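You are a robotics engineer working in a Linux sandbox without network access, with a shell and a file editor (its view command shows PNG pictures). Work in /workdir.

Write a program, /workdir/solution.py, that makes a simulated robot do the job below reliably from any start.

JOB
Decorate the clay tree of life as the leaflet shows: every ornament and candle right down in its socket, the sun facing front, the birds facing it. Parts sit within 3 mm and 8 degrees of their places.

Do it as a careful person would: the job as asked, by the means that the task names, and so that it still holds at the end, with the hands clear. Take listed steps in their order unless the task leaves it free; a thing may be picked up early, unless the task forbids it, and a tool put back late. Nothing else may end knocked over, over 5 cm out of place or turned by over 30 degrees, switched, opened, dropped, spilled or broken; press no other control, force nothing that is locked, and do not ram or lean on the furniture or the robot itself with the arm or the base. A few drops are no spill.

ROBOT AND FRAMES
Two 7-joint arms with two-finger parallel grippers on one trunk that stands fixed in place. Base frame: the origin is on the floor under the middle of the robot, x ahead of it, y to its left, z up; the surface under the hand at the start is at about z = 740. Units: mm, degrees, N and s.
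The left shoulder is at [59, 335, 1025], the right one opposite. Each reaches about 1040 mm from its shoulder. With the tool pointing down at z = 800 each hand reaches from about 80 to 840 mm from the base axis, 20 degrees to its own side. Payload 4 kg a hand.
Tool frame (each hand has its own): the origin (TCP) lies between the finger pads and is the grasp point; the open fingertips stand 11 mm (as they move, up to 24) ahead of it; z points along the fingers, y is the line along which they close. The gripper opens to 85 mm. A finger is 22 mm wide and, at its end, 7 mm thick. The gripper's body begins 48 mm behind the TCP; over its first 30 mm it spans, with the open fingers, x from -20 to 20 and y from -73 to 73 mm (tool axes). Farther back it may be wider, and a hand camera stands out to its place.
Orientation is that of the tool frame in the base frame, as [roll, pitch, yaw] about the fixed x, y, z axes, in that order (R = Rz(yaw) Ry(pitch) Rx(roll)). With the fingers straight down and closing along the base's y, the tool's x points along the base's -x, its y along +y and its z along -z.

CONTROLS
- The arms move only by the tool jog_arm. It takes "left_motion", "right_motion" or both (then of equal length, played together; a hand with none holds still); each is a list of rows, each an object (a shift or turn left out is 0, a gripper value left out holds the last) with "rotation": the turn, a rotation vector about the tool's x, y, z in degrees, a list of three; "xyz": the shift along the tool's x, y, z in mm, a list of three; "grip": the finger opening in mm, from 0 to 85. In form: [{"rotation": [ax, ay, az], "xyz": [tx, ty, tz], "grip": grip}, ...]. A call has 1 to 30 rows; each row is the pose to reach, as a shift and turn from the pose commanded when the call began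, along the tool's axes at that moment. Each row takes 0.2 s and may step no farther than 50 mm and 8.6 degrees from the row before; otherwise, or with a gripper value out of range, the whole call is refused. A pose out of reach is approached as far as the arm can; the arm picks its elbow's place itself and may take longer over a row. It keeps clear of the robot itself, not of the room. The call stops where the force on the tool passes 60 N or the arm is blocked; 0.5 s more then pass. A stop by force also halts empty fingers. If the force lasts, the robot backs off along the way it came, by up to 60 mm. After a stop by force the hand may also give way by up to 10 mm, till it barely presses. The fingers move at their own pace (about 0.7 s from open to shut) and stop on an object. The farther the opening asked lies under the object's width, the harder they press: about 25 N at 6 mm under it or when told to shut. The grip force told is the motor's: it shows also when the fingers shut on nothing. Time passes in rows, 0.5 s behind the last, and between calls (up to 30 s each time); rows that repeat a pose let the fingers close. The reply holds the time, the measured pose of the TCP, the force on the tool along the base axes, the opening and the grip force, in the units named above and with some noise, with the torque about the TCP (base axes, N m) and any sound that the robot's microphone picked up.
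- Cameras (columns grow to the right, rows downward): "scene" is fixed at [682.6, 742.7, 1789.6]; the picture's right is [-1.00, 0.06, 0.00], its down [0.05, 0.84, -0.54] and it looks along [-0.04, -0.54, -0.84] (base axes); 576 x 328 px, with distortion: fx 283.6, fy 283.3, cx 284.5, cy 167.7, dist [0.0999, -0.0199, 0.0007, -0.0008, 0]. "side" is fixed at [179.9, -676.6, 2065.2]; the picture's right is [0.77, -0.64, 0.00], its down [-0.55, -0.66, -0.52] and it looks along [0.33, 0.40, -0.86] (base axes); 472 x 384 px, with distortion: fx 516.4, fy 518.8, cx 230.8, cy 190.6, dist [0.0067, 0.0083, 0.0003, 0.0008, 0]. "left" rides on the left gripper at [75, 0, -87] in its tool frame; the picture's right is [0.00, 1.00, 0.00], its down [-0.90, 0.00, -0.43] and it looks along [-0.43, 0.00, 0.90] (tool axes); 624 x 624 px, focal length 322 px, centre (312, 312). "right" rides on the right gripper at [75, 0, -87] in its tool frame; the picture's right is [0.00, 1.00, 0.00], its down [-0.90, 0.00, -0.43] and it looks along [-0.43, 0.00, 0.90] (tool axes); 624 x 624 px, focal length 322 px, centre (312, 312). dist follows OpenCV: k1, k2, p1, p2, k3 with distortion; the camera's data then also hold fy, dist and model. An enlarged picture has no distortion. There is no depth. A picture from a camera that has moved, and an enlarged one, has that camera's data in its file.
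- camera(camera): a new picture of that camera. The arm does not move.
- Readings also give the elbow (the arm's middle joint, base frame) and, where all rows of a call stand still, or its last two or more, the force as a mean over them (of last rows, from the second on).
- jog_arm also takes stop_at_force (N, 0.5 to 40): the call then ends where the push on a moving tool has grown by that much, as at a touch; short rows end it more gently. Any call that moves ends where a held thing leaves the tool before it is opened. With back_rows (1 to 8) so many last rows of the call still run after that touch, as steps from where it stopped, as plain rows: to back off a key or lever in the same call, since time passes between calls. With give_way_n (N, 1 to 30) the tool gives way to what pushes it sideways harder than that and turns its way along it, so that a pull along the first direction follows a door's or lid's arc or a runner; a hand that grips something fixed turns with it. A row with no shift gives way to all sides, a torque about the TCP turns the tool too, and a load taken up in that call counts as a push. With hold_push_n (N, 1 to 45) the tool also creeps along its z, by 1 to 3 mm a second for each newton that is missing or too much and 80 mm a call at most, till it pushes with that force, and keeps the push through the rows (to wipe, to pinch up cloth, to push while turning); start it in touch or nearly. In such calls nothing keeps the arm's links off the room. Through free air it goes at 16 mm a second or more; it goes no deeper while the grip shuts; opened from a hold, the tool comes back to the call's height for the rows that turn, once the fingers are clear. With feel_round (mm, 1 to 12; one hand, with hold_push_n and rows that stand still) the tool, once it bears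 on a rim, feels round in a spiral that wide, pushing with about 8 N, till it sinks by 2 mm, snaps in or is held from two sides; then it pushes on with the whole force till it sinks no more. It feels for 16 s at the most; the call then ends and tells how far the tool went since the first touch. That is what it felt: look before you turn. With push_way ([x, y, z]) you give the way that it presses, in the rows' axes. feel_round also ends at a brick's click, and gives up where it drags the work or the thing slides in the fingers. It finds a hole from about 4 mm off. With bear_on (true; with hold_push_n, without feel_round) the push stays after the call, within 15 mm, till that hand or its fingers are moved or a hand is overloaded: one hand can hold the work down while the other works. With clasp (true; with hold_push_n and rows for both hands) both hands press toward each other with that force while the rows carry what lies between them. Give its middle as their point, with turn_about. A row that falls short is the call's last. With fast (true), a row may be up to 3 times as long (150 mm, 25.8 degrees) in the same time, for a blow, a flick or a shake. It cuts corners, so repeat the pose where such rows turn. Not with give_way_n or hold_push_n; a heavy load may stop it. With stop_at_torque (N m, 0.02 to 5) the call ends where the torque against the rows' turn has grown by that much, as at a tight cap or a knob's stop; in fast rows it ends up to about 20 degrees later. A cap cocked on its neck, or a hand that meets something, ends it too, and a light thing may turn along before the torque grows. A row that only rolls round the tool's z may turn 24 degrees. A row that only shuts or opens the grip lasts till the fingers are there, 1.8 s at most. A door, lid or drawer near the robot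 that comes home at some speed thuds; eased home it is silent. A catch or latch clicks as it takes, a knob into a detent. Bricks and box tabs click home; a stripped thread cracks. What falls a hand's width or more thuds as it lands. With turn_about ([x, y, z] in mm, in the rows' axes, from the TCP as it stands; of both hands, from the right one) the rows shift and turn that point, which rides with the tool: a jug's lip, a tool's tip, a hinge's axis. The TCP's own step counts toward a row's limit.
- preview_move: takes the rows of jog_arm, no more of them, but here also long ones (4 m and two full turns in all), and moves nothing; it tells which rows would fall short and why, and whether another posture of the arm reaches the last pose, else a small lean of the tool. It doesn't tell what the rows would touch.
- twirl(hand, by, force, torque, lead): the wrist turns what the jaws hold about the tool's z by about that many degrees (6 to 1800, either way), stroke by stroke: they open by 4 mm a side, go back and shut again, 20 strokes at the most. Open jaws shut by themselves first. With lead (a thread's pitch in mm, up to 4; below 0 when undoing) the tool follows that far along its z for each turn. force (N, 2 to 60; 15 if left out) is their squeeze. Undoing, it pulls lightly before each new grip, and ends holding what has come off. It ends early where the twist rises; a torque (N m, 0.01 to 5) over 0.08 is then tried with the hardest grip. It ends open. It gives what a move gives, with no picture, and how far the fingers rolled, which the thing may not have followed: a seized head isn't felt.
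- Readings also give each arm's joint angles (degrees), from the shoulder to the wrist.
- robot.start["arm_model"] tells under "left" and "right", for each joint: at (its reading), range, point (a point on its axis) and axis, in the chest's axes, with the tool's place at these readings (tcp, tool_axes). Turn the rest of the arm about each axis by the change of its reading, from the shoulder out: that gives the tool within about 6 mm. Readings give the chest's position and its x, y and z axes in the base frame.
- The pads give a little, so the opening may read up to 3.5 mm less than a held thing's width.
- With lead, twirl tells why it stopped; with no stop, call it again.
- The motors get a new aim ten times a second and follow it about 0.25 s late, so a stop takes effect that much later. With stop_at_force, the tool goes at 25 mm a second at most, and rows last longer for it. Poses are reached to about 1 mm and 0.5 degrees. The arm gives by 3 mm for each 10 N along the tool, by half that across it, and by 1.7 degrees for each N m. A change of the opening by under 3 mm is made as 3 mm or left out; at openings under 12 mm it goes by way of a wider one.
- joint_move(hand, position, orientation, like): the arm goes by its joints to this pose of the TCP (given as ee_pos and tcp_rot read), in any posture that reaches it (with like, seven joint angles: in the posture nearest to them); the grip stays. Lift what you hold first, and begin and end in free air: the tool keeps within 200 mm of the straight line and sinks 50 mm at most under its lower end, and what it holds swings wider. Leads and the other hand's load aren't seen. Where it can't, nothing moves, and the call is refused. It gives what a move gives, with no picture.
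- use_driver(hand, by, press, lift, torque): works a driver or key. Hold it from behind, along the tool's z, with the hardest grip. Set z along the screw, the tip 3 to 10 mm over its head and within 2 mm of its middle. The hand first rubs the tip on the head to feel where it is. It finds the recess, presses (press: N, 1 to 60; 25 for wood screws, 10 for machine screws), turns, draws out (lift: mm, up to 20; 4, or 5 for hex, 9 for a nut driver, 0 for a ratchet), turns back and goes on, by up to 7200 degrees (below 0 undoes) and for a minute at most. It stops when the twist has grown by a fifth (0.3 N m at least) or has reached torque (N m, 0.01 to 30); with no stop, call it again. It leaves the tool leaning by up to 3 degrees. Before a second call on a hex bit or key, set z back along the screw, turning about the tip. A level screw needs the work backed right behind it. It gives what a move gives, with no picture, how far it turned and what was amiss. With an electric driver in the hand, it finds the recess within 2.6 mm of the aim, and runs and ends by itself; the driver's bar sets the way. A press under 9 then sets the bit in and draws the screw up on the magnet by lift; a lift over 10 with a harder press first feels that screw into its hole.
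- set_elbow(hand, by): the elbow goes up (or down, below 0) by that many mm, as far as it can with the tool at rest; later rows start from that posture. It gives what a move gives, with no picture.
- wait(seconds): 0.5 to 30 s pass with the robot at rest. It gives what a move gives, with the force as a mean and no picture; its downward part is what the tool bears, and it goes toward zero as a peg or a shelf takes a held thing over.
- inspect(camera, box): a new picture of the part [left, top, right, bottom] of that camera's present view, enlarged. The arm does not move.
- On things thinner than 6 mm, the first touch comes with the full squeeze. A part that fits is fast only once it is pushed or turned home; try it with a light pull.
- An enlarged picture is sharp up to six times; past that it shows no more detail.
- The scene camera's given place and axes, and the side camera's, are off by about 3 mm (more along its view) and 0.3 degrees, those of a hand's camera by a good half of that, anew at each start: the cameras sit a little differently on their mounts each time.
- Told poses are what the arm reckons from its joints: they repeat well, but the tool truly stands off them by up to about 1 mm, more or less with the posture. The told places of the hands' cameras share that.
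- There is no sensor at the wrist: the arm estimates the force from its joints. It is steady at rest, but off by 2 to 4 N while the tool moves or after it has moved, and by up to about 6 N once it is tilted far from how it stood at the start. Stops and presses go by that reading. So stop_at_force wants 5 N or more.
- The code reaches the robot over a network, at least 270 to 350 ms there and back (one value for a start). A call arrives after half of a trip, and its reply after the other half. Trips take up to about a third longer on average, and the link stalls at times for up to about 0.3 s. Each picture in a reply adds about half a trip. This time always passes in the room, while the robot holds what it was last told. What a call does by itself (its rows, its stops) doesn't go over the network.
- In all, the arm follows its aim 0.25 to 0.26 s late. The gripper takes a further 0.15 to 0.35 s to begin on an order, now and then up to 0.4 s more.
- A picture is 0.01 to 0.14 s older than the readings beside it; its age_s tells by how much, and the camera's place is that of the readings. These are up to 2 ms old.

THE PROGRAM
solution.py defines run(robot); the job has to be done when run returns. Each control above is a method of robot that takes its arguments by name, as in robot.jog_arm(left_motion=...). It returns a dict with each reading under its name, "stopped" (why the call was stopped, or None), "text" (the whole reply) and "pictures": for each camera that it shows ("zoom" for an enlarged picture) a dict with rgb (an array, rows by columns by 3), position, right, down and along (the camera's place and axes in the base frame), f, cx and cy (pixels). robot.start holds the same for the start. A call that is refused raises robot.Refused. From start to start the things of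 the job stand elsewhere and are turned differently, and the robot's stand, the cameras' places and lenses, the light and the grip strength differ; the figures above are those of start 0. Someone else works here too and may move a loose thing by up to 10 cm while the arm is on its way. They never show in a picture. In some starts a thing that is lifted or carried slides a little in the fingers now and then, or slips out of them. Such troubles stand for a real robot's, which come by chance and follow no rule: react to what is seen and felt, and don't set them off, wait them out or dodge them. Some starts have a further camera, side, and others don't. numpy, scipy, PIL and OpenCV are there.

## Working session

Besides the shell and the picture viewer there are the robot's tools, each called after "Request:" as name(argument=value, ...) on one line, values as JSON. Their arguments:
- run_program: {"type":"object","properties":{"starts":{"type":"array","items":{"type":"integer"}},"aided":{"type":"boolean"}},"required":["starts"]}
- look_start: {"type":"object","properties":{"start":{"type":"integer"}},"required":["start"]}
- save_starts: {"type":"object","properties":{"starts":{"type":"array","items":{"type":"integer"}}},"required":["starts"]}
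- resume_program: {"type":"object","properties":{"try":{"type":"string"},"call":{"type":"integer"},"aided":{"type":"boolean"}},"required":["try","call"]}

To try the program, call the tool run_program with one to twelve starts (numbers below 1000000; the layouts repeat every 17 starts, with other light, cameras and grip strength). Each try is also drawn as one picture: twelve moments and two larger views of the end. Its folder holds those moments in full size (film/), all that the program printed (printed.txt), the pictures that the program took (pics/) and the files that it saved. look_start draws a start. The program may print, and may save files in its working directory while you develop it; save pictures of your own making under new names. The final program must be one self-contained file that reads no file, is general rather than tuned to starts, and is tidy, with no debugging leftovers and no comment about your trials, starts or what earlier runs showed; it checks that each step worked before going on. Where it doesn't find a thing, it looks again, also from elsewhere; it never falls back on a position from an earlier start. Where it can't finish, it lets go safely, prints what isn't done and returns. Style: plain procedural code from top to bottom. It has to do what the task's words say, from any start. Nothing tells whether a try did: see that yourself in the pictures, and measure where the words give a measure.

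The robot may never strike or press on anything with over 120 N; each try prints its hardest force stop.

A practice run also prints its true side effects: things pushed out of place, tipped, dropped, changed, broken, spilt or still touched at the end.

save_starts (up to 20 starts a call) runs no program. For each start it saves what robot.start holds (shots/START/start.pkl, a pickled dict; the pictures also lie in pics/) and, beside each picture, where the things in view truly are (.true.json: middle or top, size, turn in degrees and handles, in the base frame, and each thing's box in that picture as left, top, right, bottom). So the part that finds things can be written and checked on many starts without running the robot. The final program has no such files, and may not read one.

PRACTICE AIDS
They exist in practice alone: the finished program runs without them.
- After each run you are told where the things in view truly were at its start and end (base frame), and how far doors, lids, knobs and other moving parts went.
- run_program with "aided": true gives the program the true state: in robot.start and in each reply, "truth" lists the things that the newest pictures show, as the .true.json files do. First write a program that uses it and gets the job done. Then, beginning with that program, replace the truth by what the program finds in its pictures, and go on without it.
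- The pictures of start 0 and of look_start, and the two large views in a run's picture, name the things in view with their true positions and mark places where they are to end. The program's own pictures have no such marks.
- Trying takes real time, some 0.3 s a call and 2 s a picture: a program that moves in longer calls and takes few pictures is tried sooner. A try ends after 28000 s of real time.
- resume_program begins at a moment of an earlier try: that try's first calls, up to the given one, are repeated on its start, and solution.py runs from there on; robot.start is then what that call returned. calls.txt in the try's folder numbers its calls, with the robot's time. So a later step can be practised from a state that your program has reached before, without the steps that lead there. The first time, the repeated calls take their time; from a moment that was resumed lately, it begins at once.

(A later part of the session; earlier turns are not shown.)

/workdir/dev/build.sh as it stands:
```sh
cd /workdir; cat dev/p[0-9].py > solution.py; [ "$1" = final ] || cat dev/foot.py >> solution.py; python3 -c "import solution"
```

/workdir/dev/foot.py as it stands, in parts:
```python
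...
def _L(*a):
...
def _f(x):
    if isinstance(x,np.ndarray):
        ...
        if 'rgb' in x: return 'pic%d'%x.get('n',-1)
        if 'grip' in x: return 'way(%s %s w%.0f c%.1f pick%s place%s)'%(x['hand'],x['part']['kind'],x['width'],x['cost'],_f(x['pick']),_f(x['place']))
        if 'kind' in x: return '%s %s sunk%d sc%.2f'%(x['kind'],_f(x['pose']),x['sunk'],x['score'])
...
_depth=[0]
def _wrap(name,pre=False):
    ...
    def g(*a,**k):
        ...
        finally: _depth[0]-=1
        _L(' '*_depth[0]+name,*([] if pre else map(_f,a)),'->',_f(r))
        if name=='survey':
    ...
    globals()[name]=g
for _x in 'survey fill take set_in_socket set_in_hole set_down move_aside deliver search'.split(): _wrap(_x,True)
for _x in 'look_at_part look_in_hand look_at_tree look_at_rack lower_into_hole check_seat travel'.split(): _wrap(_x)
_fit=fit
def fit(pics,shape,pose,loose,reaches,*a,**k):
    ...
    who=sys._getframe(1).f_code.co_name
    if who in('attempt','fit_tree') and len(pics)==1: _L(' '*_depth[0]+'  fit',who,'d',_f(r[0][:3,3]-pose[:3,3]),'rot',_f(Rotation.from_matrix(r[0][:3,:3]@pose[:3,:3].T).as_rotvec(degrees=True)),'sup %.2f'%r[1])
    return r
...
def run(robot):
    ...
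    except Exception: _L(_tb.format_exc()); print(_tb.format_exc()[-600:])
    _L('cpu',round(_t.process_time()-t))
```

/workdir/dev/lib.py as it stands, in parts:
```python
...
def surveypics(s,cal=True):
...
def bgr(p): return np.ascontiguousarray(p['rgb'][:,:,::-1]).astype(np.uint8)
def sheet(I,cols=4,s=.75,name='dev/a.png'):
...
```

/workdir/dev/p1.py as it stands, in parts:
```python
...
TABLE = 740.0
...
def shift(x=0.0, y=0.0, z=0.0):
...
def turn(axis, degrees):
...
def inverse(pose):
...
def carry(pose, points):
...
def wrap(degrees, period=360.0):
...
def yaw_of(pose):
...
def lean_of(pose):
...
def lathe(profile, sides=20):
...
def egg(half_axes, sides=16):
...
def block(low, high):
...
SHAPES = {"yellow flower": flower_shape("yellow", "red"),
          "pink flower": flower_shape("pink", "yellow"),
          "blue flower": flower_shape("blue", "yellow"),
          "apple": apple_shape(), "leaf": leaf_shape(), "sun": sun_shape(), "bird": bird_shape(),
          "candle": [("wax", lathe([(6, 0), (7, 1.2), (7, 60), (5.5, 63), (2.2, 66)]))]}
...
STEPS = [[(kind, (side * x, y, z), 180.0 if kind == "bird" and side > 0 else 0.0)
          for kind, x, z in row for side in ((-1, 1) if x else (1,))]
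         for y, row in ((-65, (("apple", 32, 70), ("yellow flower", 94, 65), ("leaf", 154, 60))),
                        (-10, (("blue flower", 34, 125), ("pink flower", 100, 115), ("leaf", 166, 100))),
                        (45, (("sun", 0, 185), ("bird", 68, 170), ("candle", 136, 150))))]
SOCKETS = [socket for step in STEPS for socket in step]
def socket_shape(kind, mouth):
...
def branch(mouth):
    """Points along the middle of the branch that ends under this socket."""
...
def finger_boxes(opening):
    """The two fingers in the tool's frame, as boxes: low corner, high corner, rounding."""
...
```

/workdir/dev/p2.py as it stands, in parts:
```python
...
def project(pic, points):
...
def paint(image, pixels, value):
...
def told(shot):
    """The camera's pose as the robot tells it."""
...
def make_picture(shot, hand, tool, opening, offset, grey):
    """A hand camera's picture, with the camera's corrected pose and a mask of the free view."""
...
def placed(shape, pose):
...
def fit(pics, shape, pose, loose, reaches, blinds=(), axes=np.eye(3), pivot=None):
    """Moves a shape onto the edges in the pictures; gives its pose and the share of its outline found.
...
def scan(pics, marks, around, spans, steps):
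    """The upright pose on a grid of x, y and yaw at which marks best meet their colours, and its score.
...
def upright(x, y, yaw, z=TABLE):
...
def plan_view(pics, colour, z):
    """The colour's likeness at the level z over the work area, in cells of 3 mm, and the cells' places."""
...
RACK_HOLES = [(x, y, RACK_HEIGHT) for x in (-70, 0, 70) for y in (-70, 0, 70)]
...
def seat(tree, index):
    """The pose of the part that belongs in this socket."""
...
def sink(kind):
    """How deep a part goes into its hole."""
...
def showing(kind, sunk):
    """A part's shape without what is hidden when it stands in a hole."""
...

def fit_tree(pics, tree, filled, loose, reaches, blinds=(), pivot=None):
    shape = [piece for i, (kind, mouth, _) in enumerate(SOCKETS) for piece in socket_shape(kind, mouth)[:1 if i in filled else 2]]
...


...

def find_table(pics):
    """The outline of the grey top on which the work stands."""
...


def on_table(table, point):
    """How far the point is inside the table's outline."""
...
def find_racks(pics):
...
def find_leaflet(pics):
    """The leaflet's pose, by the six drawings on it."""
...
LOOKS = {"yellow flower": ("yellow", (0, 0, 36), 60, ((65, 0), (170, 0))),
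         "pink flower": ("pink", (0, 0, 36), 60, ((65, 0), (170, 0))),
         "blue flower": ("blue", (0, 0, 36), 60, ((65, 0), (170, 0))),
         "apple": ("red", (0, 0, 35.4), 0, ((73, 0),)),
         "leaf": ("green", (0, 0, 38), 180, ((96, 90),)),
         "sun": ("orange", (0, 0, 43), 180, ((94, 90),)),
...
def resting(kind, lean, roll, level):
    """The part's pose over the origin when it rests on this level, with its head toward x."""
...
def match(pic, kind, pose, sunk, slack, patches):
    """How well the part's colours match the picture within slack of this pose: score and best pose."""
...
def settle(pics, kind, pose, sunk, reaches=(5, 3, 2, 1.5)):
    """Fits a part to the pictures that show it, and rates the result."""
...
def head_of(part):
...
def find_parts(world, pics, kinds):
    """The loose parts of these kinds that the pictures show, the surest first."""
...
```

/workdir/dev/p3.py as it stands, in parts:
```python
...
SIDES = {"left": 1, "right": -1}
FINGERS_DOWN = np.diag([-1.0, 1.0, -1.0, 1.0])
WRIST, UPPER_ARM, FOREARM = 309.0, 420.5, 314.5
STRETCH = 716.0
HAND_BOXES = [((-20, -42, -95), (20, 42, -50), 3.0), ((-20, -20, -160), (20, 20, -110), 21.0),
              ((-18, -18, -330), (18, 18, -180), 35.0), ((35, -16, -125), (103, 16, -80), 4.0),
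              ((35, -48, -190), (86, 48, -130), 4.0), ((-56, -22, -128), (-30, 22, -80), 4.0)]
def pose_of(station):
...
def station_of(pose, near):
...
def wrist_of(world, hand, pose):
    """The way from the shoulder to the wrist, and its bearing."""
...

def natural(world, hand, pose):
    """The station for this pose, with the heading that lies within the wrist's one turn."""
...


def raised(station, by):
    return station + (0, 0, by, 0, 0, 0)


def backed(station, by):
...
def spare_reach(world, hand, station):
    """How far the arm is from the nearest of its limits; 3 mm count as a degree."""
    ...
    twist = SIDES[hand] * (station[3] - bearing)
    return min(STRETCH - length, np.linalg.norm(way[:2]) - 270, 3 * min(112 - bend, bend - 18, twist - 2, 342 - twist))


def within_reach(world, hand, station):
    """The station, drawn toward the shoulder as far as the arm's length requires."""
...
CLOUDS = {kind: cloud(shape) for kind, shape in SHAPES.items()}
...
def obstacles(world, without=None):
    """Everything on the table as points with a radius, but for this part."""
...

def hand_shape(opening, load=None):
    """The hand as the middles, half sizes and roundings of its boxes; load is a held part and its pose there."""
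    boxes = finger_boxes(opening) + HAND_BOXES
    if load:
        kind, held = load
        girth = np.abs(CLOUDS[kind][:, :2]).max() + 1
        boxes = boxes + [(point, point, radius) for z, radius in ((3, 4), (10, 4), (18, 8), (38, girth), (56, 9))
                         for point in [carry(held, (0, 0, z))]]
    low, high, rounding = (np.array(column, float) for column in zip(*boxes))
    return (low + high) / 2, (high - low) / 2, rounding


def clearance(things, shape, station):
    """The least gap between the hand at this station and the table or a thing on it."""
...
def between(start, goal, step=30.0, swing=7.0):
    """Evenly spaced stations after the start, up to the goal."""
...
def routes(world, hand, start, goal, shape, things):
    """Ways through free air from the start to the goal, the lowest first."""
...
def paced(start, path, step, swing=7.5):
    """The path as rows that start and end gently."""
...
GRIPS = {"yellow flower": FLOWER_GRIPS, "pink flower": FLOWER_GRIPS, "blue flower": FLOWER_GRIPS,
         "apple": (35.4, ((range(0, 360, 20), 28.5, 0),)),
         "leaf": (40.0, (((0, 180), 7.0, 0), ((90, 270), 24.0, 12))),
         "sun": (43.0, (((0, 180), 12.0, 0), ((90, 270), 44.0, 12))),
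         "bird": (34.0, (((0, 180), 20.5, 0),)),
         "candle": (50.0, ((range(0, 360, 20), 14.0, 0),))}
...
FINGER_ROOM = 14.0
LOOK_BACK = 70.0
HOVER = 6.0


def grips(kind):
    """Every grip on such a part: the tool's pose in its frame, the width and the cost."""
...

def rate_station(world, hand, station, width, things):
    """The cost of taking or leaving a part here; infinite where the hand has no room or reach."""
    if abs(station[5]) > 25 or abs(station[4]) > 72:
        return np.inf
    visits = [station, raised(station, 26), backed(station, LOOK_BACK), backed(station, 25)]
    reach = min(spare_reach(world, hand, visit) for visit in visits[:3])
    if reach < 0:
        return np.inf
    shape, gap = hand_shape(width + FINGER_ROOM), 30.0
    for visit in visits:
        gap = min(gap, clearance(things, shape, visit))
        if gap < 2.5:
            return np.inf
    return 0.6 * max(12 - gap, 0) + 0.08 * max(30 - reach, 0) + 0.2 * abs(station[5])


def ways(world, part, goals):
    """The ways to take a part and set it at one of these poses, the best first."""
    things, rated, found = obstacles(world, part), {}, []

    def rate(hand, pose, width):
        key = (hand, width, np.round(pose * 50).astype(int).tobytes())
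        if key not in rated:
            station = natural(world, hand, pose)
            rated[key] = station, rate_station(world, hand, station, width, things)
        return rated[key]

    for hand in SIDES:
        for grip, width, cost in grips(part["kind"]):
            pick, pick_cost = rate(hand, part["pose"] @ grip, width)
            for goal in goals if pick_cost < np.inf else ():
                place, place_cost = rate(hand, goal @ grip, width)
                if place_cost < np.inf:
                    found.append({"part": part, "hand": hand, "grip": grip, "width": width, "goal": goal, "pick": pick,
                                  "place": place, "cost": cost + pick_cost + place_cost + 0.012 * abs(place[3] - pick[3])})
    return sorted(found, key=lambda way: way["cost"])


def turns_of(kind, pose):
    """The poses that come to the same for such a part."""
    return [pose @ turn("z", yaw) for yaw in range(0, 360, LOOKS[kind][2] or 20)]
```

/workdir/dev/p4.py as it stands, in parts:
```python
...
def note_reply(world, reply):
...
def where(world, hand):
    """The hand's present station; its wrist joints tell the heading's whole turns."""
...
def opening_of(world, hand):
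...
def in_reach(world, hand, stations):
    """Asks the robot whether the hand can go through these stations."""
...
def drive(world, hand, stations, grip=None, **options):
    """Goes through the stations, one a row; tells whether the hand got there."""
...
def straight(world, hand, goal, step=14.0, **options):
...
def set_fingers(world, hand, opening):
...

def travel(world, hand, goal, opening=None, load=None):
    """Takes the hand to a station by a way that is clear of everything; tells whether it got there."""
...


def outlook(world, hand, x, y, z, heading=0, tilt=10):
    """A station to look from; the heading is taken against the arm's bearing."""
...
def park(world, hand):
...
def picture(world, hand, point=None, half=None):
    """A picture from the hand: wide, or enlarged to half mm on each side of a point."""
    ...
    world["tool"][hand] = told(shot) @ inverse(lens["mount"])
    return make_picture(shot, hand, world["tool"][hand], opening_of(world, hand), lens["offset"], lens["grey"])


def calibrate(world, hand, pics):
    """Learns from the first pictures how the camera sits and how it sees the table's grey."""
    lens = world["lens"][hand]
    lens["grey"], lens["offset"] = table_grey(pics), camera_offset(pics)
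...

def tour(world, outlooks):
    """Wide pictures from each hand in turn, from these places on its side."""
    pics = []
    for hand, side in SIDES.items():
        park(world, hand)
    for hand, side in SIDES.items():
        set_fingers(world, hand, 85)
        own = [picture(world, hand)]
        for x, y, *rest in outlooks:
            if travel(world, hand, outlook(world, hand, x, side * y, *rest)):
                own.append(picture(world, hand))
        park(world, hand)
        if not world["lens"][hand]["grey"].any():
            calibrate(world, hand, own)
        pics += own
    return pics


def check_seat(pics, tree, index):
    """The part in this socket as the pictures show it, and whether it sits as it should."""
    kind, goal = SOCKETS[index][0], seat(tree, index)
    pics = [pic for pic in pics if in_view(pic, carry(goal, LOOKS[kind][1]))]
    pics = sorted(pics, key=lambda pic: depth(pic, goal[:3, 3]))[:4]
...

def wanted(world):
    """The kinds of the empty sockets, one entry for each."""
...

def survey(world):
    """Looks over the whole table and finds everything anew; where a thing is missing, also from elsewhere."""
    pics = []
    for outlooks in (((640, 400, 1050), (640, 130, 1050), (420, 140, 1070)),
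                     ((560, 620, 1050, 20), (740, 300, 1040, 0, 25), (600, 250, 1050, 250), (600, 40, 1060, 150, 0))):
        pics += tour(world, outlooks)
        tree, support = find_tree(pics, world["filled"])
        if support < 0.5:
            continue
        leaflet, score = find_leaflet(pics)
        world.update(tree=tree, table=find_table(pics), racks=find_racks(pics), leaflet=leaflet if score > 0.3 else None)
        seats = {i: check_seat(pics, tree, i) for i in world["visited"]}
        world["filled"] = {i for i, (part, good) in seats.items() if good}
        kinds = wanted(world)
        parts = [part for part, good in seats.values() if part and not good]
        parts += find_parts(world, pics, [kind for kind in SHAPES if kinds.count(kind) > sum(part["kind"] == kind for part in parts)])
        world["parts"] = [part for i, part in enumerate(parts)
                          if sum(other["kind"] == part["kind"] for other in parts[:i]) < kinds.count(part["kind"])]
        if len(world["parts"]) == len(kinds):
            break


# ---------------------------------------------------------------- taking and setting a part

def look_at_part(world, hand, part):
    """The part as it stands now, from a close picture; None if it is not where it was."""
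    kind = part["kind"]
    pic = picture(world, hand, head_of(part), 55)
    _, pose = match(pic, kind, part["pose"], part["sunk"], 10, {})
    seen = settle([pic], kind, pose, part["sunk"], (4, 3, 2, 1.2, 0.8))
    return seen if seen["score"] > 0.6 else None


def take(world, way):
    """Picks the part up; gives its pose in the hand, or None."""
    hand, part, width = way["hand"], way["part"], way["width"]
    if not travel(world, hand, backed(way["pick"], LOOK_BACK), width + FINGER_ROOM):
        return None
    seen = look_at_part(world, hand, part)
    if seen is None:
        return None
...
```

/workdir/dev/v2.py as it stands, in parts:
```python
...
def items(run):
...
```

```bash
cd /workdir; python3 - <<'E'
p=open('dev/p3.py').read()
p=p.replace("STRETCH = 716.0","STRETCH = 727.0")
a=p.index('def natural'); b=p.index('def raised'); p=p[:a]+p[b:]
p=p.replace("3 * min(112 - bend, bend - 18, twist - 2, 342 - twist))","3 * min(114 - bend, bend - 18), 1.2 * min(twist + 20, 375 - twist))")
p=p.replace('''def hand_shape(opening, load=None):
    """The hand as the middles, half sizes and roundings of its boxes; load is a held part and its pose there."""
    boxes = finger_boxes(opening) + HAND_BOXES
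    if load:
        kind, held = load
        girth = np.abs(CLOUDS[kind][:, :2]).max() + 1
        boxes = boxes + [(point, point, radius) for z, radius in ((3, 4), (10, 4), (18, 8), (38, girth), (56, 9))
                         for point in [carry(held, (0, 0, z))]]
''','''def hand_shape(opening, load=None):
    """The hand and what it holds, as the middles, half sizes and roundings of boxes."""
    boxes = finger_boxes(opening) + HAND_BOXES
    if load:
        girth = np.abs(CLOUDS[load["kind"]][:, :2]).max() + 1
        boxes = boxes + [(point, point, radius) for z, radius in ((3, 4), (10, 4), (18, 8), (38, girth), (56, 9))
                         for point in [carry(load["held"], (0, 0, z))]]
''')
p=p.replace('''         "bird": (34.0, (((0, 180), 20.5, 0),)),''','''         "bird": (34.0, (((0, 180), 20.5, 0), ((90, 270), 38.0, 20))),''')
a=p.index('def rate_station')
p=p[:a]+'''def rate_station(world, hand, station, width, things):
    """The cost of taking or leaving a part here; infinite where the hand has no room or reach."""
    if abs(station[5]) > 25 or abs(station[4]) > 72:
        return np.inf
    visits = [station, raised(station, 30), backed(station, 25), within_reach(world, hand, backed(station, LOOK_BACK))]
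    reach = min(spare_reach(world, hand, visit) for visit in visits[:3])
    if reach < 0:
        return np.inf
    shape, gap = hand_shape(width + FINGER_ROOM), 30.0
    for visit in visits:
        gap = min(gap, clearance(things, shape, visit))
        if gap < 2.5:
            return np.inf
    return 0.6 * max(12 - gap, 0) + 0.12 * max(30 - reach, 0) + 0.2 * abs(station[5])


def stations_for(world, hand, pose, width, things, rated):
    """The usable stations for this pose of the tool, each after its cost; rated keeps the answers."""
    key = (hand, width, np.round(pose * 50).astype(int).tobytes())
    if key not in rated:
        bearing = wrist_of(world, hand, pose)[1]
        both = {round(station[3]): station for twist in (150, 205) for station in [station_of(pose, bearing + SIDES[hand] * twist)]}
        rated[key] = [(cost, station) for station in both.values()
                      for cost in [rate_station(world, hand, station, width, things)] if cost < np.inf]
    return rated[key]


def ways(world, part, start, goals):
    """The ways to take a part from the start and set it at one of the goals, the best first."""
    things, rated, found = obstacles(world, part), {}, []
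    for hand in SIDES:
        for grip, width, cost in grips(part["kind"]):
            for pick_cost, pick in stations_for(world, hand, start @ grip, width, things, rated):
                pick_cost += sum(6 for failed in world["failed"] if np.abs(failed - pick).max() < 9)
                found += [{"part": part, "hand": hand, "grip": grip, "width": width, "goal": goal, "pick": pick,
                           "cost": cost + pick_cost + place_cost + 0.012 * abs(place[3] - pick[3])}
                          for goal in goals
                          for place_cost, place in stations_for(world, hand, goal["pose"] @ grip, width, things, rated)]
    return sorted(found, key=lambda way: way["cost"])


def socket_goals(world, index):
    """The poses in this socket that come to the same for its part."""
    return [{"pose": seat(world["tree"], index) @ turn("z", yaw), "socket": index}
            for yaw in range(0, 360, LOOKS[SOCKETS[index][0]][2] or 20)]


def rest_goals(world, kind, near, part=None):
    """Poses near a point at which a part can wait: in the racks' free holes, or lying on the open table."""
    things = obstacles(world, part)
    holes = [(rack, hole, carry(rack, hole)) for rack in world["racks"] for hole in RACK_HOLES]
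    holes = [(rack, hole) for rack, hole, place in sorted(holes, key=lambda entry: np.linalg.norm(entry[2] - near))
             if np.linalg.norm(things[:, :3] - (place + (0, 0, 24)), axis=1).min() > 20
             and (kind == "candle") == any(np.linalg.norm(place[:2] - wide) < 15 for wide in world["candle holes"])]
    goals = [{"pose": rack @ upright(*hole[:2], yaw, hole[2] - sink(kind)), "rack": rack, "hole": hole}
             for rack, hole in holes[:10] for yaw in range(0, 360, 30)]
    spots = [np.array([x, y]) for x in range(420, 800, 40) for y in range(-600, 601, 40) if on_table(world["table"], (x, y)) > 70]
    spots.sort(key=lambda spot: np.linalg.norm(spot - near[:2]) / 8 - min(np.linalg.norm(things[:, :2] - spot, axis=1).min(), 110))
    return goals + [{"pose": upright(*spot, yaw, 0) @ resting(kind, lean, roll, TABLE)}
                    for spot in spots[:9:3] for lean, roll in LOOKS[kind][3] if lean < 120 for yaw in range(0, 360, 30)]


def plan(world, index):
    """The best way to bring a part to this socket or, failing that, to a rest from which there is one."""
    kind = SOCKETS[index][0]
    parts = [part for part in world["parts"] if part["kind"] == kind]
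    empty = [i for i, socket in enumerate(SOCKETS) if socket[0] == kind and i not in world["filled"]]
    if not parts:
        return None
    apart = [[np.sum((head_of(part) - seat(world["tree"], i)[:3, 3]) ** 2) for i in empty] for part in parts]
    nearest = [parts[k] for k, i in zip(*optimize.linear_sum_assignment(apart)) if empty[i] == index]
    goals = socket_goals(world, index)
    options = [dict(way, cost=way["cost"] + 8 * all(part is not other for other in nearest))
               for part in parts for way in ways(world, part, part["pose"], goals)[:1]]
    if all(way["cost"] > DETOUR + 4 for way in options):
        for part in nearest or parts:
            first_legs = {}
            for way in ways(world, part, part["pose"], rest_goals(world, kind, head_of(part), part)):
                same = (*way["goal"]["pose"][:3, 2:].round().ravel(), round(wrap(yaw_of(way["goal"]["pose"]), LOOKS[kind][2] or 1)))
                first_legs.setdefault(same, way)
            for way in list(first_legs.values())[:45]:
                onward = [second["cost"] for second in ways(world, part, way["goal"]["pose"], goals)[:1]]
                options.append(dict(way, cost=DETOUR + way["cost"] + min(onward + [60 if "rack" in way["goal"] else 80])))
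    return min(options, key=lambda way: way["cost"], default=None)


'''
p=p.replace("HOVER = 6.0\n","HOVER = 6.0\nDETOUR = 16.0\n")
open('dev/p3.py','w').write(p)

p=open('dev/p2.py').read()
a=p.index('def fit_tree'); b=p.index('def find_table')
p=p[:a]+'''def tree_shape(filled):
    return [piece for i, (kind, mouth, _) in enumerate(SOCKETS) for piece in socket_shape(kind, mouth)[:1 if i in filled else 2]]


def worn(tree, filled):
    """The pieces of the parts in the tree, which hide what is behind them."""
    return [points for i in filled for _, points in placed(showing(SOCKETS[i][0], True), seat(tree, i))]


def find_tree(pics, filled):
    """The tree's pose, by its clay and then by its sockets, and the share of their outlines found."""
    clay, places = plan_view(pics, "clay", TABLE + 14)
    middle = places.reshape(-1, 3)[cv2.blur(clay, (45, 45)).argmax()]
    boughs = np.vstack([branch(mouth)[5:13:3] for _, mouth, _ in SOCKETS])
    rim = lathe([(1, 8)], 24)
    marks = [(boughs, "clay", 1.0), (rim * (100, 70, 1), "clay", 0.5), (rim * (120, 90, 1), "clay", -0.5)]
    rough, _ = scan(pics, marks, (*middle[:2], 0), (32, 32, 180), (8, 8, 5))
    fits = []
    for half_turn in (0, 180):
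        tree = upright(*scan(pics, marks, rough + (0, 0, half_turn), (12, 12, 6), (3, 3, 1))[0])
        fits.append(fit(pics, tree_shape(filled), tree, (20, 20, 1, 0.1, 0.1, 8), (7, 5, 3, 2, 1.5), worn(tree, filled)))
    return max(fits, key=lambda result: result[1])


'''+p[b:]
open('dev/p2.py','w').write(p)

p=open('dev/p4.py').read()
a=p.index('def travel'); b=p.index('def outlook')
p=p[:a]+'''def load_of(world, hand):
    """What this hand holds, or None; a part that has left the fingers is forgotten."""
    load = world["load"]
    if load and abs(opening_of(world, load["hand"]) - load["width"]) > 4.5:
        world["load"] = load = None
    return load if load and load["hand"] == hand else None


def travel(world, hand, goal, opening=None):
    """Takes the hand to a station by a way that is clear of everything; tells whether it got there."""
    start, load = where(world, hand), load_of(world, hand)
    shape = hand_shape(max(opening or 0, opening_of(world, hand)), load)
    for _, path in zip(range(8), routes(world, hand, start, goal, shape, obstacles(world))):
        if in_reach(world, hand, path):
            return drive(world, hand, paced(start, path, 30 if load else 42), opening)
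    return False


'''+p[b:]
p=p.replace('''    return make_picture(shot, hand, world["tool"][hand], opening_of(world, hand), lens["offset"], lens["grey"])
''','''    return make_picture(shot, hand, world["tool"][hand], opening_of(world, hand), lens["offset"], lens["grey"])


def held_pieces(pic, load):
    return [points for _, points in placed(SHAPES[load["kind"]], pic["tool"] @ load["held"])]
''')
a=p.index('def tour'); b=p.index('def check_seat')
p=p[:a]+'''def tour(world, outlooks):
    """Wide pictures from each hand in turn: from where it parks, and from these places on its side."""
    pics = []
    for hand in sorted(SIDES, key=lambda hand: world["tool"][hand][2, 3]):
        park(world, hand)
    for hand, side in SIDES.items():
        if not load_of(world, hand):
            set_fingers(world, hand, 85)
        own = [picture(world, hand)]
        for x, y, *rest in outlooks:
            if travel(world, hand, outlook(world, hand, x, side * y, *rest)):
                own.append(picture(world, hand))
        park(world, hand)
        for pic in own if load_of(world, hand) else ():
            paint(pic["free"], project(pic, np.vstack(held_pieces(pic, world["load"]))), 0)
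        if not world["lens"][hand]["grey"].any():
            calibrate(world, hand, own)
        pics += own
    return pics


'''+p[b:]
a=p.index('def wanted')
p=p[:a]+'''def survey(world):
    """Looks over the whole table and finds everything anew; where a thing is missing, also from elsewhere."""
    pics = []
    for outlooks in (((640, 400, 1050), (640, 130, 1050), (420, 140, 1070)),
                     ((560, 620, 1050, 20), (740, 300, 1040, 0, 25), (600, 250, 1050, 250), (600, 40, 1060, 150, 0))):
        pics += tour(world, outlooks)
        tree, support = find_tree(pics, world["filled"])
        if support < 0.5:
            continue
        leaflet, score = find_leaflet(pics)
        world.update(tree=tree, table=find_table(pics), racks=find_racks(pics), leaflet=leaflet if score > 0.3 else None)
        seats = [check_seat(pics, tree, i) for i in range(len(SOCKETS))]
        world["filled"] = {i for i, (_, good) in enumerate(seats) if good}
        wanted = [kind for i, (kind, _, _) in enumerate(SOCKETS) if i not in world["filled"]]
        for hand in SIDES:
            if load_of(world, hand) and world["load"]["kind"] in wanted:
                wanted.remove(world["load"]["kind"])
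        parts = [part for part, good in seats if part and not good] + find_parts(world, pics, sorted(set(wanted)))
        world["parts"] = [part for i, part in enumerate(parts)
                          if sum(other["kind"] == part["kind"] for other in parts[:i]) < wanted.count(part["kind"])]
        world["candle holes"] += [part["pose"][:2, 3] for part in world["parts"] if part["kind"] == "candle" and part["sunk"]]
        if len(world["parts"]) == len(wanted):
            break


# ---------------------------------------------------------------- taking and setting a part

def look_at_part(world, hand, part):
    """The part as it stands now, from a close picture; None if it is not where it was."""
    pic = picture(world, hand, head_of(part), 55)
    _, pose = match(pic, part["kind"], part["pose"], part["sunk"], 10, {})
    seen = settle([pic], part["kind"], pose, part["sunk"], (4, 3, 2, 1.2, 0.8))
    return seen if seen["score"] > 0.55 else None


def let_go(world, hand, width):
    """Opens the fingers and draws them back."""
    set_fingers(world, hand, width + FINGER_ROOM)
    world["load"] = None
    here = where(world, hand)
    return drive(world, hand, paced(here, [backed(here, 25), within_reach(world, hand, backed(here, LOOK_BACK))], 14))


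def take(world, way):
    """Picks a part up; tells whether the hand holds it."""
    hand, part, width = way["hand"], way["part"], way["width"]
    park(world, next(other for other in SIDES if other != hand))
    if not travel(world, hand, within_reach(world, hand, backed(way["pick"], LOOK_BACK)), width + FINGER_ROOM):
        return False
    seen = look_at_part(world, hand, part)
    if seen is None:
        return False
    part.update(seen)
    pick = station_of(part["pose"] @ way["grip"], way["pick"][3])
    if clearance(obstacles(world, part), hand_shape(width + FINGER_ROOM), pick) < 1:
        return False
    if straight(world, hand, backed(pick, 45)) and straight(world, hand, pick, 5, stop_at_force=8):
        set_fingers(world, hand, width - 9)
        if -4.5 < opening_of(world, hand) - width < 3.5:
            held = inverse(world["tool"][hand]) @ part["pose"]
            held[1, 3] -= carry(held, (0, 0, GRIPS[part["kind"]][0]))[1]
            world["load"] = {"hand": hand, "kind": part["kind"], "held": held, "width": opening_of(world, hand), "tries": 0}
            world["parts"] = [other for other in world["parts"] if other is not part]
            return straight(world, hand, raised(where(world, hand), 26), 6) and load_of(world, hand) is not None
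    let_go(world, hand, width)
    return False


def look_in_hand(pic, load):
    """Brings the held part's pose up to date, since it may have slid; tells whether the picture shows it."""
    tool, pivot = pic["tool"], (0, 0, GRIPS[load["kind"]][0])

    def attempt(start, loose, reaches):
        pose, support = fit([pic], SHAPES[load["kind"]], tool @ start, loose, reaches, axes=tool[:3, :3], pivot=pivot)
        return inverse(tool) @ pose, support

    best, support = attempt(load["held"], (1.5, 0.6, 0.8, 1.5, 2, 2), (2.5, 1.5, 1, 0.6))
    if support < 0.75:
        middle = carry(load["held"], pivot)
        for pitch in (0, -12, 12, -25, 25):
            for sag in (0, 4, 9):
                start = shift(*(middle - sag * tool[2, :3])) @ turn("y", pitch) @ shift(*-middle) @ load["held"]
                pose, share = attempt(start, (4, 0.8, 4, 3, 10, 4), (4, 3, 2, 1.2, 0.8, 0.6))
                if share > support + 0.05:
                    best, support = pose, share
    if support > 0.45:
        load["held"] = best
    return support > 0.45


def look_at_holder(world, pic, holder, goal, loose):
    """The pose of the goal's tree or rack as this picture shows it; None if it is not where it was."""
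    blinds = held_pieces(pic, world["load"]) + [points for part in world["parts"] for _, points in placed(SHAPES[part["kind"]], part["pose"])]
    if "socket" in goal:
        shape, mouth = tree_shape(world["filled"]), SOCKETS[goal["socket"]][1]
        blinds += worn(holder, world["filled"])
    else:
        shape, mouth = [("hole", lathe([(7.5 if world["load"]["kind"] == "candle" else 3.4, 0)]) + goal["hole"])], goal["hole"]
    holder, support = fit([pic], shape, holder, loose, (4, 2.5, 1.5, 1), blinds, pivot=mouth)
    return holder if support > 0.45 else None


def lower_into_hole(world, hand, kind):
    """Feels the peg into the hole that it hovers over; tells whether it went in."""
    start = where(world, hand)
    close = raised(start, 2 - HOVER)
    if not drive(world, hand, between(start, close, 2.0) + between(close, raised(start, -HOVER - 6), 0.7), stop_at_force=6):
        return False
    here = where(world, hand)
    drive(world, hand, between(here, raised(here, start[2] - HOVER - sink(kind) + 1 - here[2]), 1.5), stop_at_force=6)
    return True


def set_in_hole(world, goal, place):
    """Carries the held part to a socket or a rack's hole and sets it in; gives the holder's pose, or None."""
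    load = world["load"]
    hand, kind = load["hand"], load["kind"]
    holder = world["tree"] if "socket" in goal else goal["rack"]
    in_holder = inverse(holder) @ goal["pose"]

    def over(height):
        return station_of(shift(z=sink(kind) + height) @ holder @ in_holder @ inverse(load["held"]), place[3])

    def has_room():
        return clearance(obstacles(world), hand_shape(load["width"] + FINGER_ROOM), over(-sink(kind))) > 0

    if not travel(world, hand, within_reach(world, hand, over(45))):
        return None
    pic = picture(world, hand)
    if not look_in_hand(pic, load):
        return None
    holder = look_at_holder(world, pic, holder, goal, (2, 2, 1 if "socket" in goal else 0.2, 0.15, 0.15, 0.5))
    if holder is None or not has_room() or not straight(world, hand, over(HOVER + 6), 10):
        return None
    for _ in range(4):
        pic = picture(world, hand, carry(world["tool"][hand] @ load["held"], (0, 0, 8)), 48)
        if not load_of(world, hand) or not look_in_hand(pic, load):
            break
        holder = look_at_holder(world, pic, holder, goal, (0.6, 0.6, 0.2, 0.05, 0.05, 0.1))
        if holder is None or not has_room() or not straight(world, hand, over(HOVER), 4):
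            break
        if lower_into_hole(world, hand, kind):
            let_go(world, hand, load["width"])
            return holder
        straight(world, hand, raised(where(world, hand), 8), 3)
    straight(world, hand, within_reach(world, hand, raised(where(world, hand), 25)), 8)
    return None


def lay_down(world, place):
    """Lays the held part on the table; tells whether it is there."""
    load = world["load"]
    if not travel(world, load["hand"], raised(place, 30)) or not straight(world, load["hand"], raised(place, 8), 8):
        return False
    straight(world, load["hand"], raised(place, 0.5), 1.2, stop_at_force=6)
    return let_go(world, load["hand"], load["width"])


def deliver(world, goals):
    """Sets the held part at the one of these goals that suits its grip best; tells whether it is there."""
    load = world["load"]
    hand, things, rated = load["hand"], obstacles(world), {}
    heading = where(world, hand)[3]
    options = [(cost + 0.012 * abs(place[3] - heading), place, goal) for goal in goals
               for cost, place in stations_for(world, hand, goal["pose"] @ inverse(load["held"]), load["width"], things, rated)]
    load["tries"] += 1
    if not options:
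        return False
    _, place, goal = min(options, key=lambda option: option[0])
    if "socket" in goal:
        tree = set_in_hole(world, goal, place)
        if tree is None or not check_seat([picture(world, hand, carry(goal["pose"], (0, 0, 25)), 60)], tree, goal["socket"])[1]:
            return False
        world["filled"].add(goal["socket"])
        return True
    if set_in_hole(world, goal, place) is None if "rack" in goal else not lay_down(world, place):
        return False
    world["parts"].append({"kind": load["kind"], "pose": goal["pose"], "sunk": "rack" in goal, "score": 1.0})
    return True


def put_away(world):
    """Frees the hand: the part goes into a rack or onto the table."""
    for in_rack in (True, False, False):
        load = world["load"] and load_of(world, world["load"]["hand"])
        if load:
            goals = rest_goals(world, load["kind"], world["tool"][load["hand"]][:3, 3])
            deliver(world, [goal for goal in goals if ("rack" in goal) == in_rack])
    return world["load"] is None


def fill(world, index):
    """Brings a part to this socket, if need be by way of a rest; tells whether it sits there."""
    load = world["load"]
    if load and load["kind"] == SOCKETS[index][0] and load["tries"] < 2:
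        return deliver(world, socket_goals(world, index))
    if not put_away(world):
        return False
    for _ in range(3):
        way = plan(world, index)
        if way is None:
            return False
        direct = "socket" in way["goal"]
        if not take(world, way) or not deliver(world, socket_goals(world, index) if direct else [way["goal"]]):
            world["failed"].append(way["pick"])
            return False
        if direct:
            return True
    return False


def next_socket(world, tries):
    """The next empty socket in the leaflet's order; a row is worked from one end to the other."""
    rows = [number for number, step in enumerate(STEPS) for _ in step]
    empty = [i for i in range(len(SOCKETS)) if i not in world["filled"] and tries[i] < 7]
    return min(empty, key=lambda i: (tries[i] >= 5, rows[i], seat(world["tree"], i)[1, 3] * (-1) ** (rows[i] + 1)), default=None)


def run(robot):
    world = {"robot": robot, "tool": {}, "lens": {}, "shoulder": {}, "tree": None, "table": None, "leaflet": None,
             "racks": [], "parts": [], "filled": set(), "load": None, "failed": [], "candle holes": []}
    note_reply(world, robot.start)
    for hand in SIDES:
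        shot = robot.start["pictures"][hand]
        world["shoulder"][hand] = np.add(robot.start["chest position"], robot.start["arm_model"][hand]["point"][1])
        world["lens"][hand] = {"mount": inverse(world["tool"][hand]) @ told(shot), "f": shot["f"], "offset": np.zeros(3),
                               "centre": np.array([shot["cx"], shot["cy"]]), "grey": np.zeros(2)}
    survey(world)
    if world["tree"] is None:
        print("Nothing is done: the tree was not found.")
        return
    tries = [0] * len(SOCKETS)
    while (index := next_socket(world, tries)) is not None:
        tries[index] += 1
        if not fill(world, index) or next_socket(world, tries) is None:
            survey(world)
    put_away(world)
    for hand in SIDES:
        park(world, hand)
    left_out = [kind for i, (kind, _, _) in enumerate(SOCKETS) if i not in world["filled"]]
    print("Not in place: " + ", ".join(left_out) if left_out else "Every ornament and candle is in its socket.")
'''
open('dev/p4.py','w').write(p)
f=open('dev/foot.py').read()
f=f.replace("""'way(%s %s w%.0f c%.1f pick%s place%s)'%(x['hand'],x['part']['kind'],x['width'],x['cost'],_f(x['pick']),_f(x['place']))""","""'way(%s %s w%.0f c%.1f pick%s to %s)'%(x['hand'],x['part']['kind'],x['width'],x['cost'],_f(x['pick']),_f(x['goal']))
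        if 'held' in x: return '%s held %s'%(x['kind'],_f(x['held']))
        if 'pose' in x and 'kind' not in x: return 'socket%d'%x['socket'] if 'socket' in x else ('rack' if 'rack' in x else 'table')+_f(x['pose'])""")
f=f.replace("look_at_tree look_at_rack","look_at_holder").replace("set_in_socket set_in_hole set_down move_aside deliver search","set_in_hole lay_down").replace("'fit_tree')","'look_at_holder')")
f=f.replace("        _L(' '*_depth[0]+name,","        if name=='check_seat' and len(a[0])>1 and (r[0] is None or r[1] and r[0]['score']>.7): return r\n        _L(' '*_depth[0]+name,")
f=f.replace("    _L('cpu',","    if _W.get('truth'): _L('truth',len(_W['truth']))\n    _L('cpu',")
open('dev/foot.py','w').write(f)
E
cat > dev/t4.py <<'E'
from lib import *
for s in sys.argv[1:]:
    w=pickle.load(open(f'dev/w{s}.pkl' if s.isdigit() else s,'rb')); w.update({'candle holes':[p['pose'][:2,3] for p in w['parts'] if p['kind']=='candle']},failed=[],filled=set(),shoulder={'left':np.array([59,335,1025.]),'right':np.array([59,-335,1025.])})
    print(s,w['tree'][:2,3],round(yaw_of(w['tree']))); out=[]; t0=time.time(); tries=[0]*17
    while (index:=next_socket(w,tries)) is not None:
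        kind=SOCKETS[index][0]; tries[index]+=2; y=plan(w,index)
        if y is None: out.append(kind+' NONE'); tries[index]=9; continue
        g=y['goal']; w['parts']=[p for p in w['parts'] if p is not y['part']]
        th=lean_of(y['grip']@FINGERS_DOWN)
        if y['cost']>6 or 'socket' not in g: out.append('%s:%s c%.0f t%.0f w%.0f%s'%(kind[:3],y['hand'][0],y['cost'],th,y['width'],'' if 'socket' in g else ' ->rack' if 'rack' in g else ' ->table'))
        if 'socket' in g: w['filled'].add(index)
        else: w['parts'].append(dict(kind=kind,pose=g['pose'],sunk='rack' in g))
    print('  ',' | '.join(out),round(time.time()-t0))
E
sh dev/build.sh; python3 dev/t4.py 1 3 5 & python3 dev/t4.py 7 9 13 runs/011_start0/world8.pkl; wait
python3 - <<'E'
import sys; sys.path.insert(0,'dev')
from lib import *
import inspect
src=open('dev/p4.py').read(); a=src.index('def check_seat'); exec(src[a:src.index('def survey')].replace('< 0.45','< 0.0'))
for s in (1,3,5,7,9,13):
    pics=surveypics(s); t=time.time(); tree,sup=find_tree(pics,[]); print(round(sup,2),np.array([check_seat(pics,tree,i)[0]['score'] for i in range(17)]),round(time.time()-t))
E
```

```text
1 [656.74 142.26] 107
   app:r c23 t22 w28 ->rack | lea:l c11 t22 w7 | lea:l c12 t22 w24 | bir:r c7 t22 w20 23
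3 [681.27 -92.84] -165
   lea:l c11 t32 w7 | apple NONE | lea:r c41 t32 w7 ->rack | lea:l c24 t58 w24 | bir:r c14 t22 w20 | sun:l c8 t45 w12 | bir:l c8 t32 w20 26
5 [634.91 125.03] -90
   pin:r c7 t22 w36 | blu:l c8 t22 w36 | blue flower NONE | bir:r c27 t22 w20 ->rack 24
7 [611.11 -46.42] -94
   apple NONE 10
9 [534.84 123.97] -90
   blu:r c8 t22 w36 | blu:r c21 t45 w36 41
13 [617.19 127.82] -78
   bir:r c28 t22 w20 ->rack 27
runs/011_start0/world8.pkl [650.37 102.76] -43
   lea:r c16 t32 w24 | bir:r c28 t22 w20 ->rack 18
0.91 [0.   0.   0.   0.04 0.01 0.01 0.02 0.01 0.01 0.01 0.01 0.01 0.05 0.28 0.23 0.03 0.01] 3
0.97 [0.01 0.01 0.   0.   0.01 0.01 0.01 0.01 0.07 0.   0.   0.   0.   0.3  0.25 0.11 0.04] 2
0.93 [0.   0.01 0.01 0.   0.02 0.01 0.02 0.01 0.   0.03 0.01 0.01 0.   0.23 0.27 0.01 0.02] 2
0.94 [0.01 0.01 0.   0.   0.01 0.01 0.01 0.01 0.01 0.01 0.01 0.01 0.   0.2  0.28 0.03 0.05] 2
0.78 [0.   0.01 0.01 0.   0.01 0.01 0.04 0.02 0.   0.01 0.01 0.21 0.01 0.22 0.25 0.05 0.01] 2
0.92 [0.01 0.01 0.01 0.   0.01 0.01 0.01 0.01 0.   0.02 0.01 0.01 0.   0.22 0.28 0.04 0.02] 3
```

```bash
cd /workdir; cat > dev/t5.py <<'E'
from lib import *
for s,kind in ((3,'apple'),(5,'blue flower'),(7,'apple')):
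    w=pickle.load(open(f'dev/w{s}.pkl','rb')); w.update(failed=[],filled=set(),shoulder={'left':np.array([59,335,1025.]),'right':np.array([59,-335,1025.])})
    print(s,'leaflet',w['leaflet'][:2,3],round(yaw_of(w['leaflet'])),'racks',[(r[:2,3].round(),round(yaw_of(r))) for r in w['racks']])
    for part in w['parts']:
        if part['kind']!=kind: continue
        th=obstacles(w,part); R=[]
        for hand in SIDES:
            for grip,width,cost in grips(kind):
                st=station_of(part['pose']@grip,wrist_of(w,hand,part['pose']@grip)[1]+SIDES[hand]*175)
                if abs(st[5])>25 or abs(st[4])>72: continue
                V=[st,raised(st,30),backed(st,25)]; re=min(spare_reach(w,hand,v) for v in V); g=[clearance(th,hand_shape(width+14),v) for v in V]
                R.append((min(re,min(g)),hand,st.round(),round(re),np.round(g,1)))
        R.sort(key=lambda r:-r[0]); print(' ',head_of(part).round(),part['pose'][:3,2],round(R[0][0]))
        if R[0][0]<3:
            for r in R[:4]: print('    ',*r[1:])
E
python3 dev/t5.py
```

```text
3 leaflet [ 909. -373.] -8 racks [(array([665., 302.]), 89), (array([ 663., -350.]), 0)]
  [567. 358. 775.] [-0.  0.  1.] 12
  [ 624. -226.  753.] [-0.23  0.93  0.3 ] -8
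     right [ 624. -225.  772. -256.   -2.   -0.] 96 [-7.6 -6.4 -7.6]
     right [ 624. -225.  767. -256.   -2.   -0.] 95 [-7.6 -6.4 -7.6]
     right [ 628. -224.  766. -250.   -1.   19.] 38 [-9.8 -7.4 -9.5]
     right [ 630. -223.  771. -250.   -1.   19.] 36 [-9.8 -7.1 -7.8]
5 leaflet [ 874. -235.] -2 racks [(array([678., 438.]), 9), (array([ 562., -186.]), 65)]
  [481. 166. 776.] [-0.  0.  1.] 30
  [765.   2. 776.] [-0. -0.  1.] 2
     right [ 762.   -1.  796. -321.   13.    0.] 10 [ 2.4 11.1 10.4]
     right [ 763.   -0.  791. -321.   13.    0.] 9 [ 1.9 10.8 10.4]
     right [ 763.   -2.  796. -301.   13.   -0.] -1 [-2.5  3.9 -1.8]
     right [ 764.   -1.  791. -301.   13.   -0.] -2 [-2.5  5.1 -0.9]
7 leaflet [ 832. -417.] 8 racks [(array([615., 249.]), 90), (array([ 667., -375.]), 83)]
  [707. 385. 775.] [-0.01  0.    1.  ] 30
  [ 788. -438.  755.] [0.95 0.03 0.32] -17
     right [ 788. -433.  768.   -5.   -0.  -19.] -17 [-0.4 28.6 23.2]
     right [ 789. -431.  773.   -5.   -0.  -19.] -18 [ 4.8 30.  28. ]
     right [ 788. -438.  768. -358.   -2.   -0.] -23 [ 7.9 30.  28.2]
     right [ 789. -438.  774. -358.   -2.   -0.] -23 [13.4 30.  30. ]
```

```bash
cd /workdir; python3 - <<'E'
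import sys; sys.path.insert(0,'dev')
from lib import *
w=pickle.load(open('dev/w5.pkl','rb')); w.update(failed=[],filled=set(),shoulder={'left':np.array([59,335,1025.]),'right':np.array([59,-335,1025.])})
part=[p for p in w['parts'] if abs(p['pose'][0,3]-765)<5][0]; th=obstacles(w,part); sh=hand_shape(50.5)
def why(st):
    m,h,r=sh; P=pose_of(st); l=carry(inverse(P),th[:,:3]); d=np.linalg.norm(np.maximum(np.abs(l[:,None]-m)-h,0),axis=2)-r-th[:,3:]
    i,j=np.unravel_index(d.argmin(),d.shape); return round(d.min(),1),th[i].round(),int(j),l[i].round()
for hand in SIDES:
  R=[]
  for hd in range(0,360,10):
    for t in range(-30,60,5):
        P=part['pose']@shift(z=38)@turn('z',hd)@turn('y',-t)@FINGERS_DOWN@shift(z=-13); st=station_of(P,wrist_of(w,hand,P)[1]+SIDES[hand]*175)
        V=[st,raised(st,30),backed(st,25)]; re=min(spare_reach(w,hand,v) for v in V)
        if re>0: R.append((min(clearance(th,sh,v) for v in V),re,st))
  R.sort(key=lambda r:-r[0])
  for g,re,st in R[:8]: print(hand,round(g,1),round(re),st.round(),why(st))
E
```

```text
left 3.4 12 [765.  12. 785. 269.  55.   0.] (np.float64(3.4), array([680.,  38., 824.,  11.]), 9, array([-17., -86., -42.]))
left 3.3 11 [765.  11. 787. 269.  45.   0.] (np.float64(3.3), array([680.,  38., 824.,  11.]), 9, array([ -7., -86., -45.]))
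left 3.3 12 [765.  12. 786. 269.  50.   0.] (np.float64(3.3), array([680.,  38., 824.,  11.]), 9, array([-12., -86., -44.]))
left 3.2 7 [765.  10. 788. 269.  40.   0.] (np.float64(3.2), array([680.,  28., 827.,  11.]), 9, array([-12., -85., -41.]))
left 3.2 2 [765.   9. 789. 269.  35.   0.] (np.float64(3.2), array([680.,  28., 827.,  11.]), 9, array([ -7., -85., -42.]))
left -2.5 11 [764.   7. 790.  99. -25.  -0.] (np.float64(-2.5), array([680.,  28., 827.,  11.]), 4, array([-15.,  80., -48.]))
left -3.1 23 [764.   8. 789.  99. -30.  -0.] (np.float64(-3.1), array([680.,  38., 824.,  11.]), 4, array([-20.,  78., -52.]))
left -4.9 7 [764.   5. 790. 119. -15.  -0.] (np.float64(-4.9), array([680.,  -1., 844.,  11.]), 4, array([-21.,  75., -61.]))
right 2.5 6 [ 765.   -6.  789. -271.   35.   -0.] (np.float64(5.6), array([ 748., -139.,  785.,    1.]), 13, array([112.,  16., -74.]))
right -0.4 15 [ 763.   -1.  790. -131.  -15.    0.] (np.float64(-0.4), array([680.,  19., 830.,  11.]), 9, array([-27., -76., -49.]))
right -0.4 15 [ 763.   -1.  790. -311.   15.   -0.] (np.float64(-0.4), array([680.,  19., 830.,  11.]), 4, array([ 27.,  76., -49.]))
right -1.4 20 [ 763.   -0.  790. -321.   15.    0.] (np.float64(-1.4), array([692., -14., 889.,   1.]), 11, array([  35.,   34., -112.]))
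right -1.4 20 [ 763.   -0.  790. -141.  -15.   -0.] (np.float64(-1.4), array([692., -14., 889.,   1.]), 11, array([ -35.,  -34., -112.]))
right -3.5 26 [ 764.   -5.  789. -281.   30.   -0.] (np.float64(0.1), array([680.,  -5., 849.,  11.]), 4, array([-16.,  82., -60.]))
right -3.5 26 [ 764.   -5.  789. -101.  -30.    0.] (np.float64(0.1), array([680.,  -5., 849.,  11.]), 9, array([ 16., -82., -60.]))
right -3.5 36 [ 764.   -6.  789. -281.   35.   -0.] (np.float64(1.7), array([680.,  -5., 849.,  11.]), 4, array([-23.,  82., -59.]))
```

```bash
cd /workdir; cat > dev/t6.py <<'E'
from lib import *
o=pickle.load(open('runs/006_start0/out.pkl','rb')); I=[]
for name,tag,(p,R),P in o:
    if not tag.startswith('hand'): continue
    T=shift(*p); T[:3,:3]=R; w={'leaf':6.8,'flower':36.4}[name]
    pic=make_picture(P,'right',told(P),85,np.zeros(3),(0,0)); im=bgr(pic); print(name,tag,carry(inverse(T),P['position']).round())
    for lo,hi,r in finger_boxes(w)+HAND_BOXES:
        pts=(block(lo,hi)[:,None]+egg((r,r,r),8)[None]).reshape(-1,3)
        cv2.polylines(im,[cv2.convexHull(np.int32(project(pic,carry(T,pts))))],True,(0,255,255),1,cv2.LINE_AA)
    I.append(np.uint8(255*(im/255)**.6))
sheet(I,4,.78)
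E
python3 dev/t6.py
```

```text
leaf hand50 [259.  -2.  -5.]
leaf hand140 [  1. 258.  -4.]
flower hand50 [259.  -2.  -6.]
flower hand140 [  1. 259.  -5.]
```

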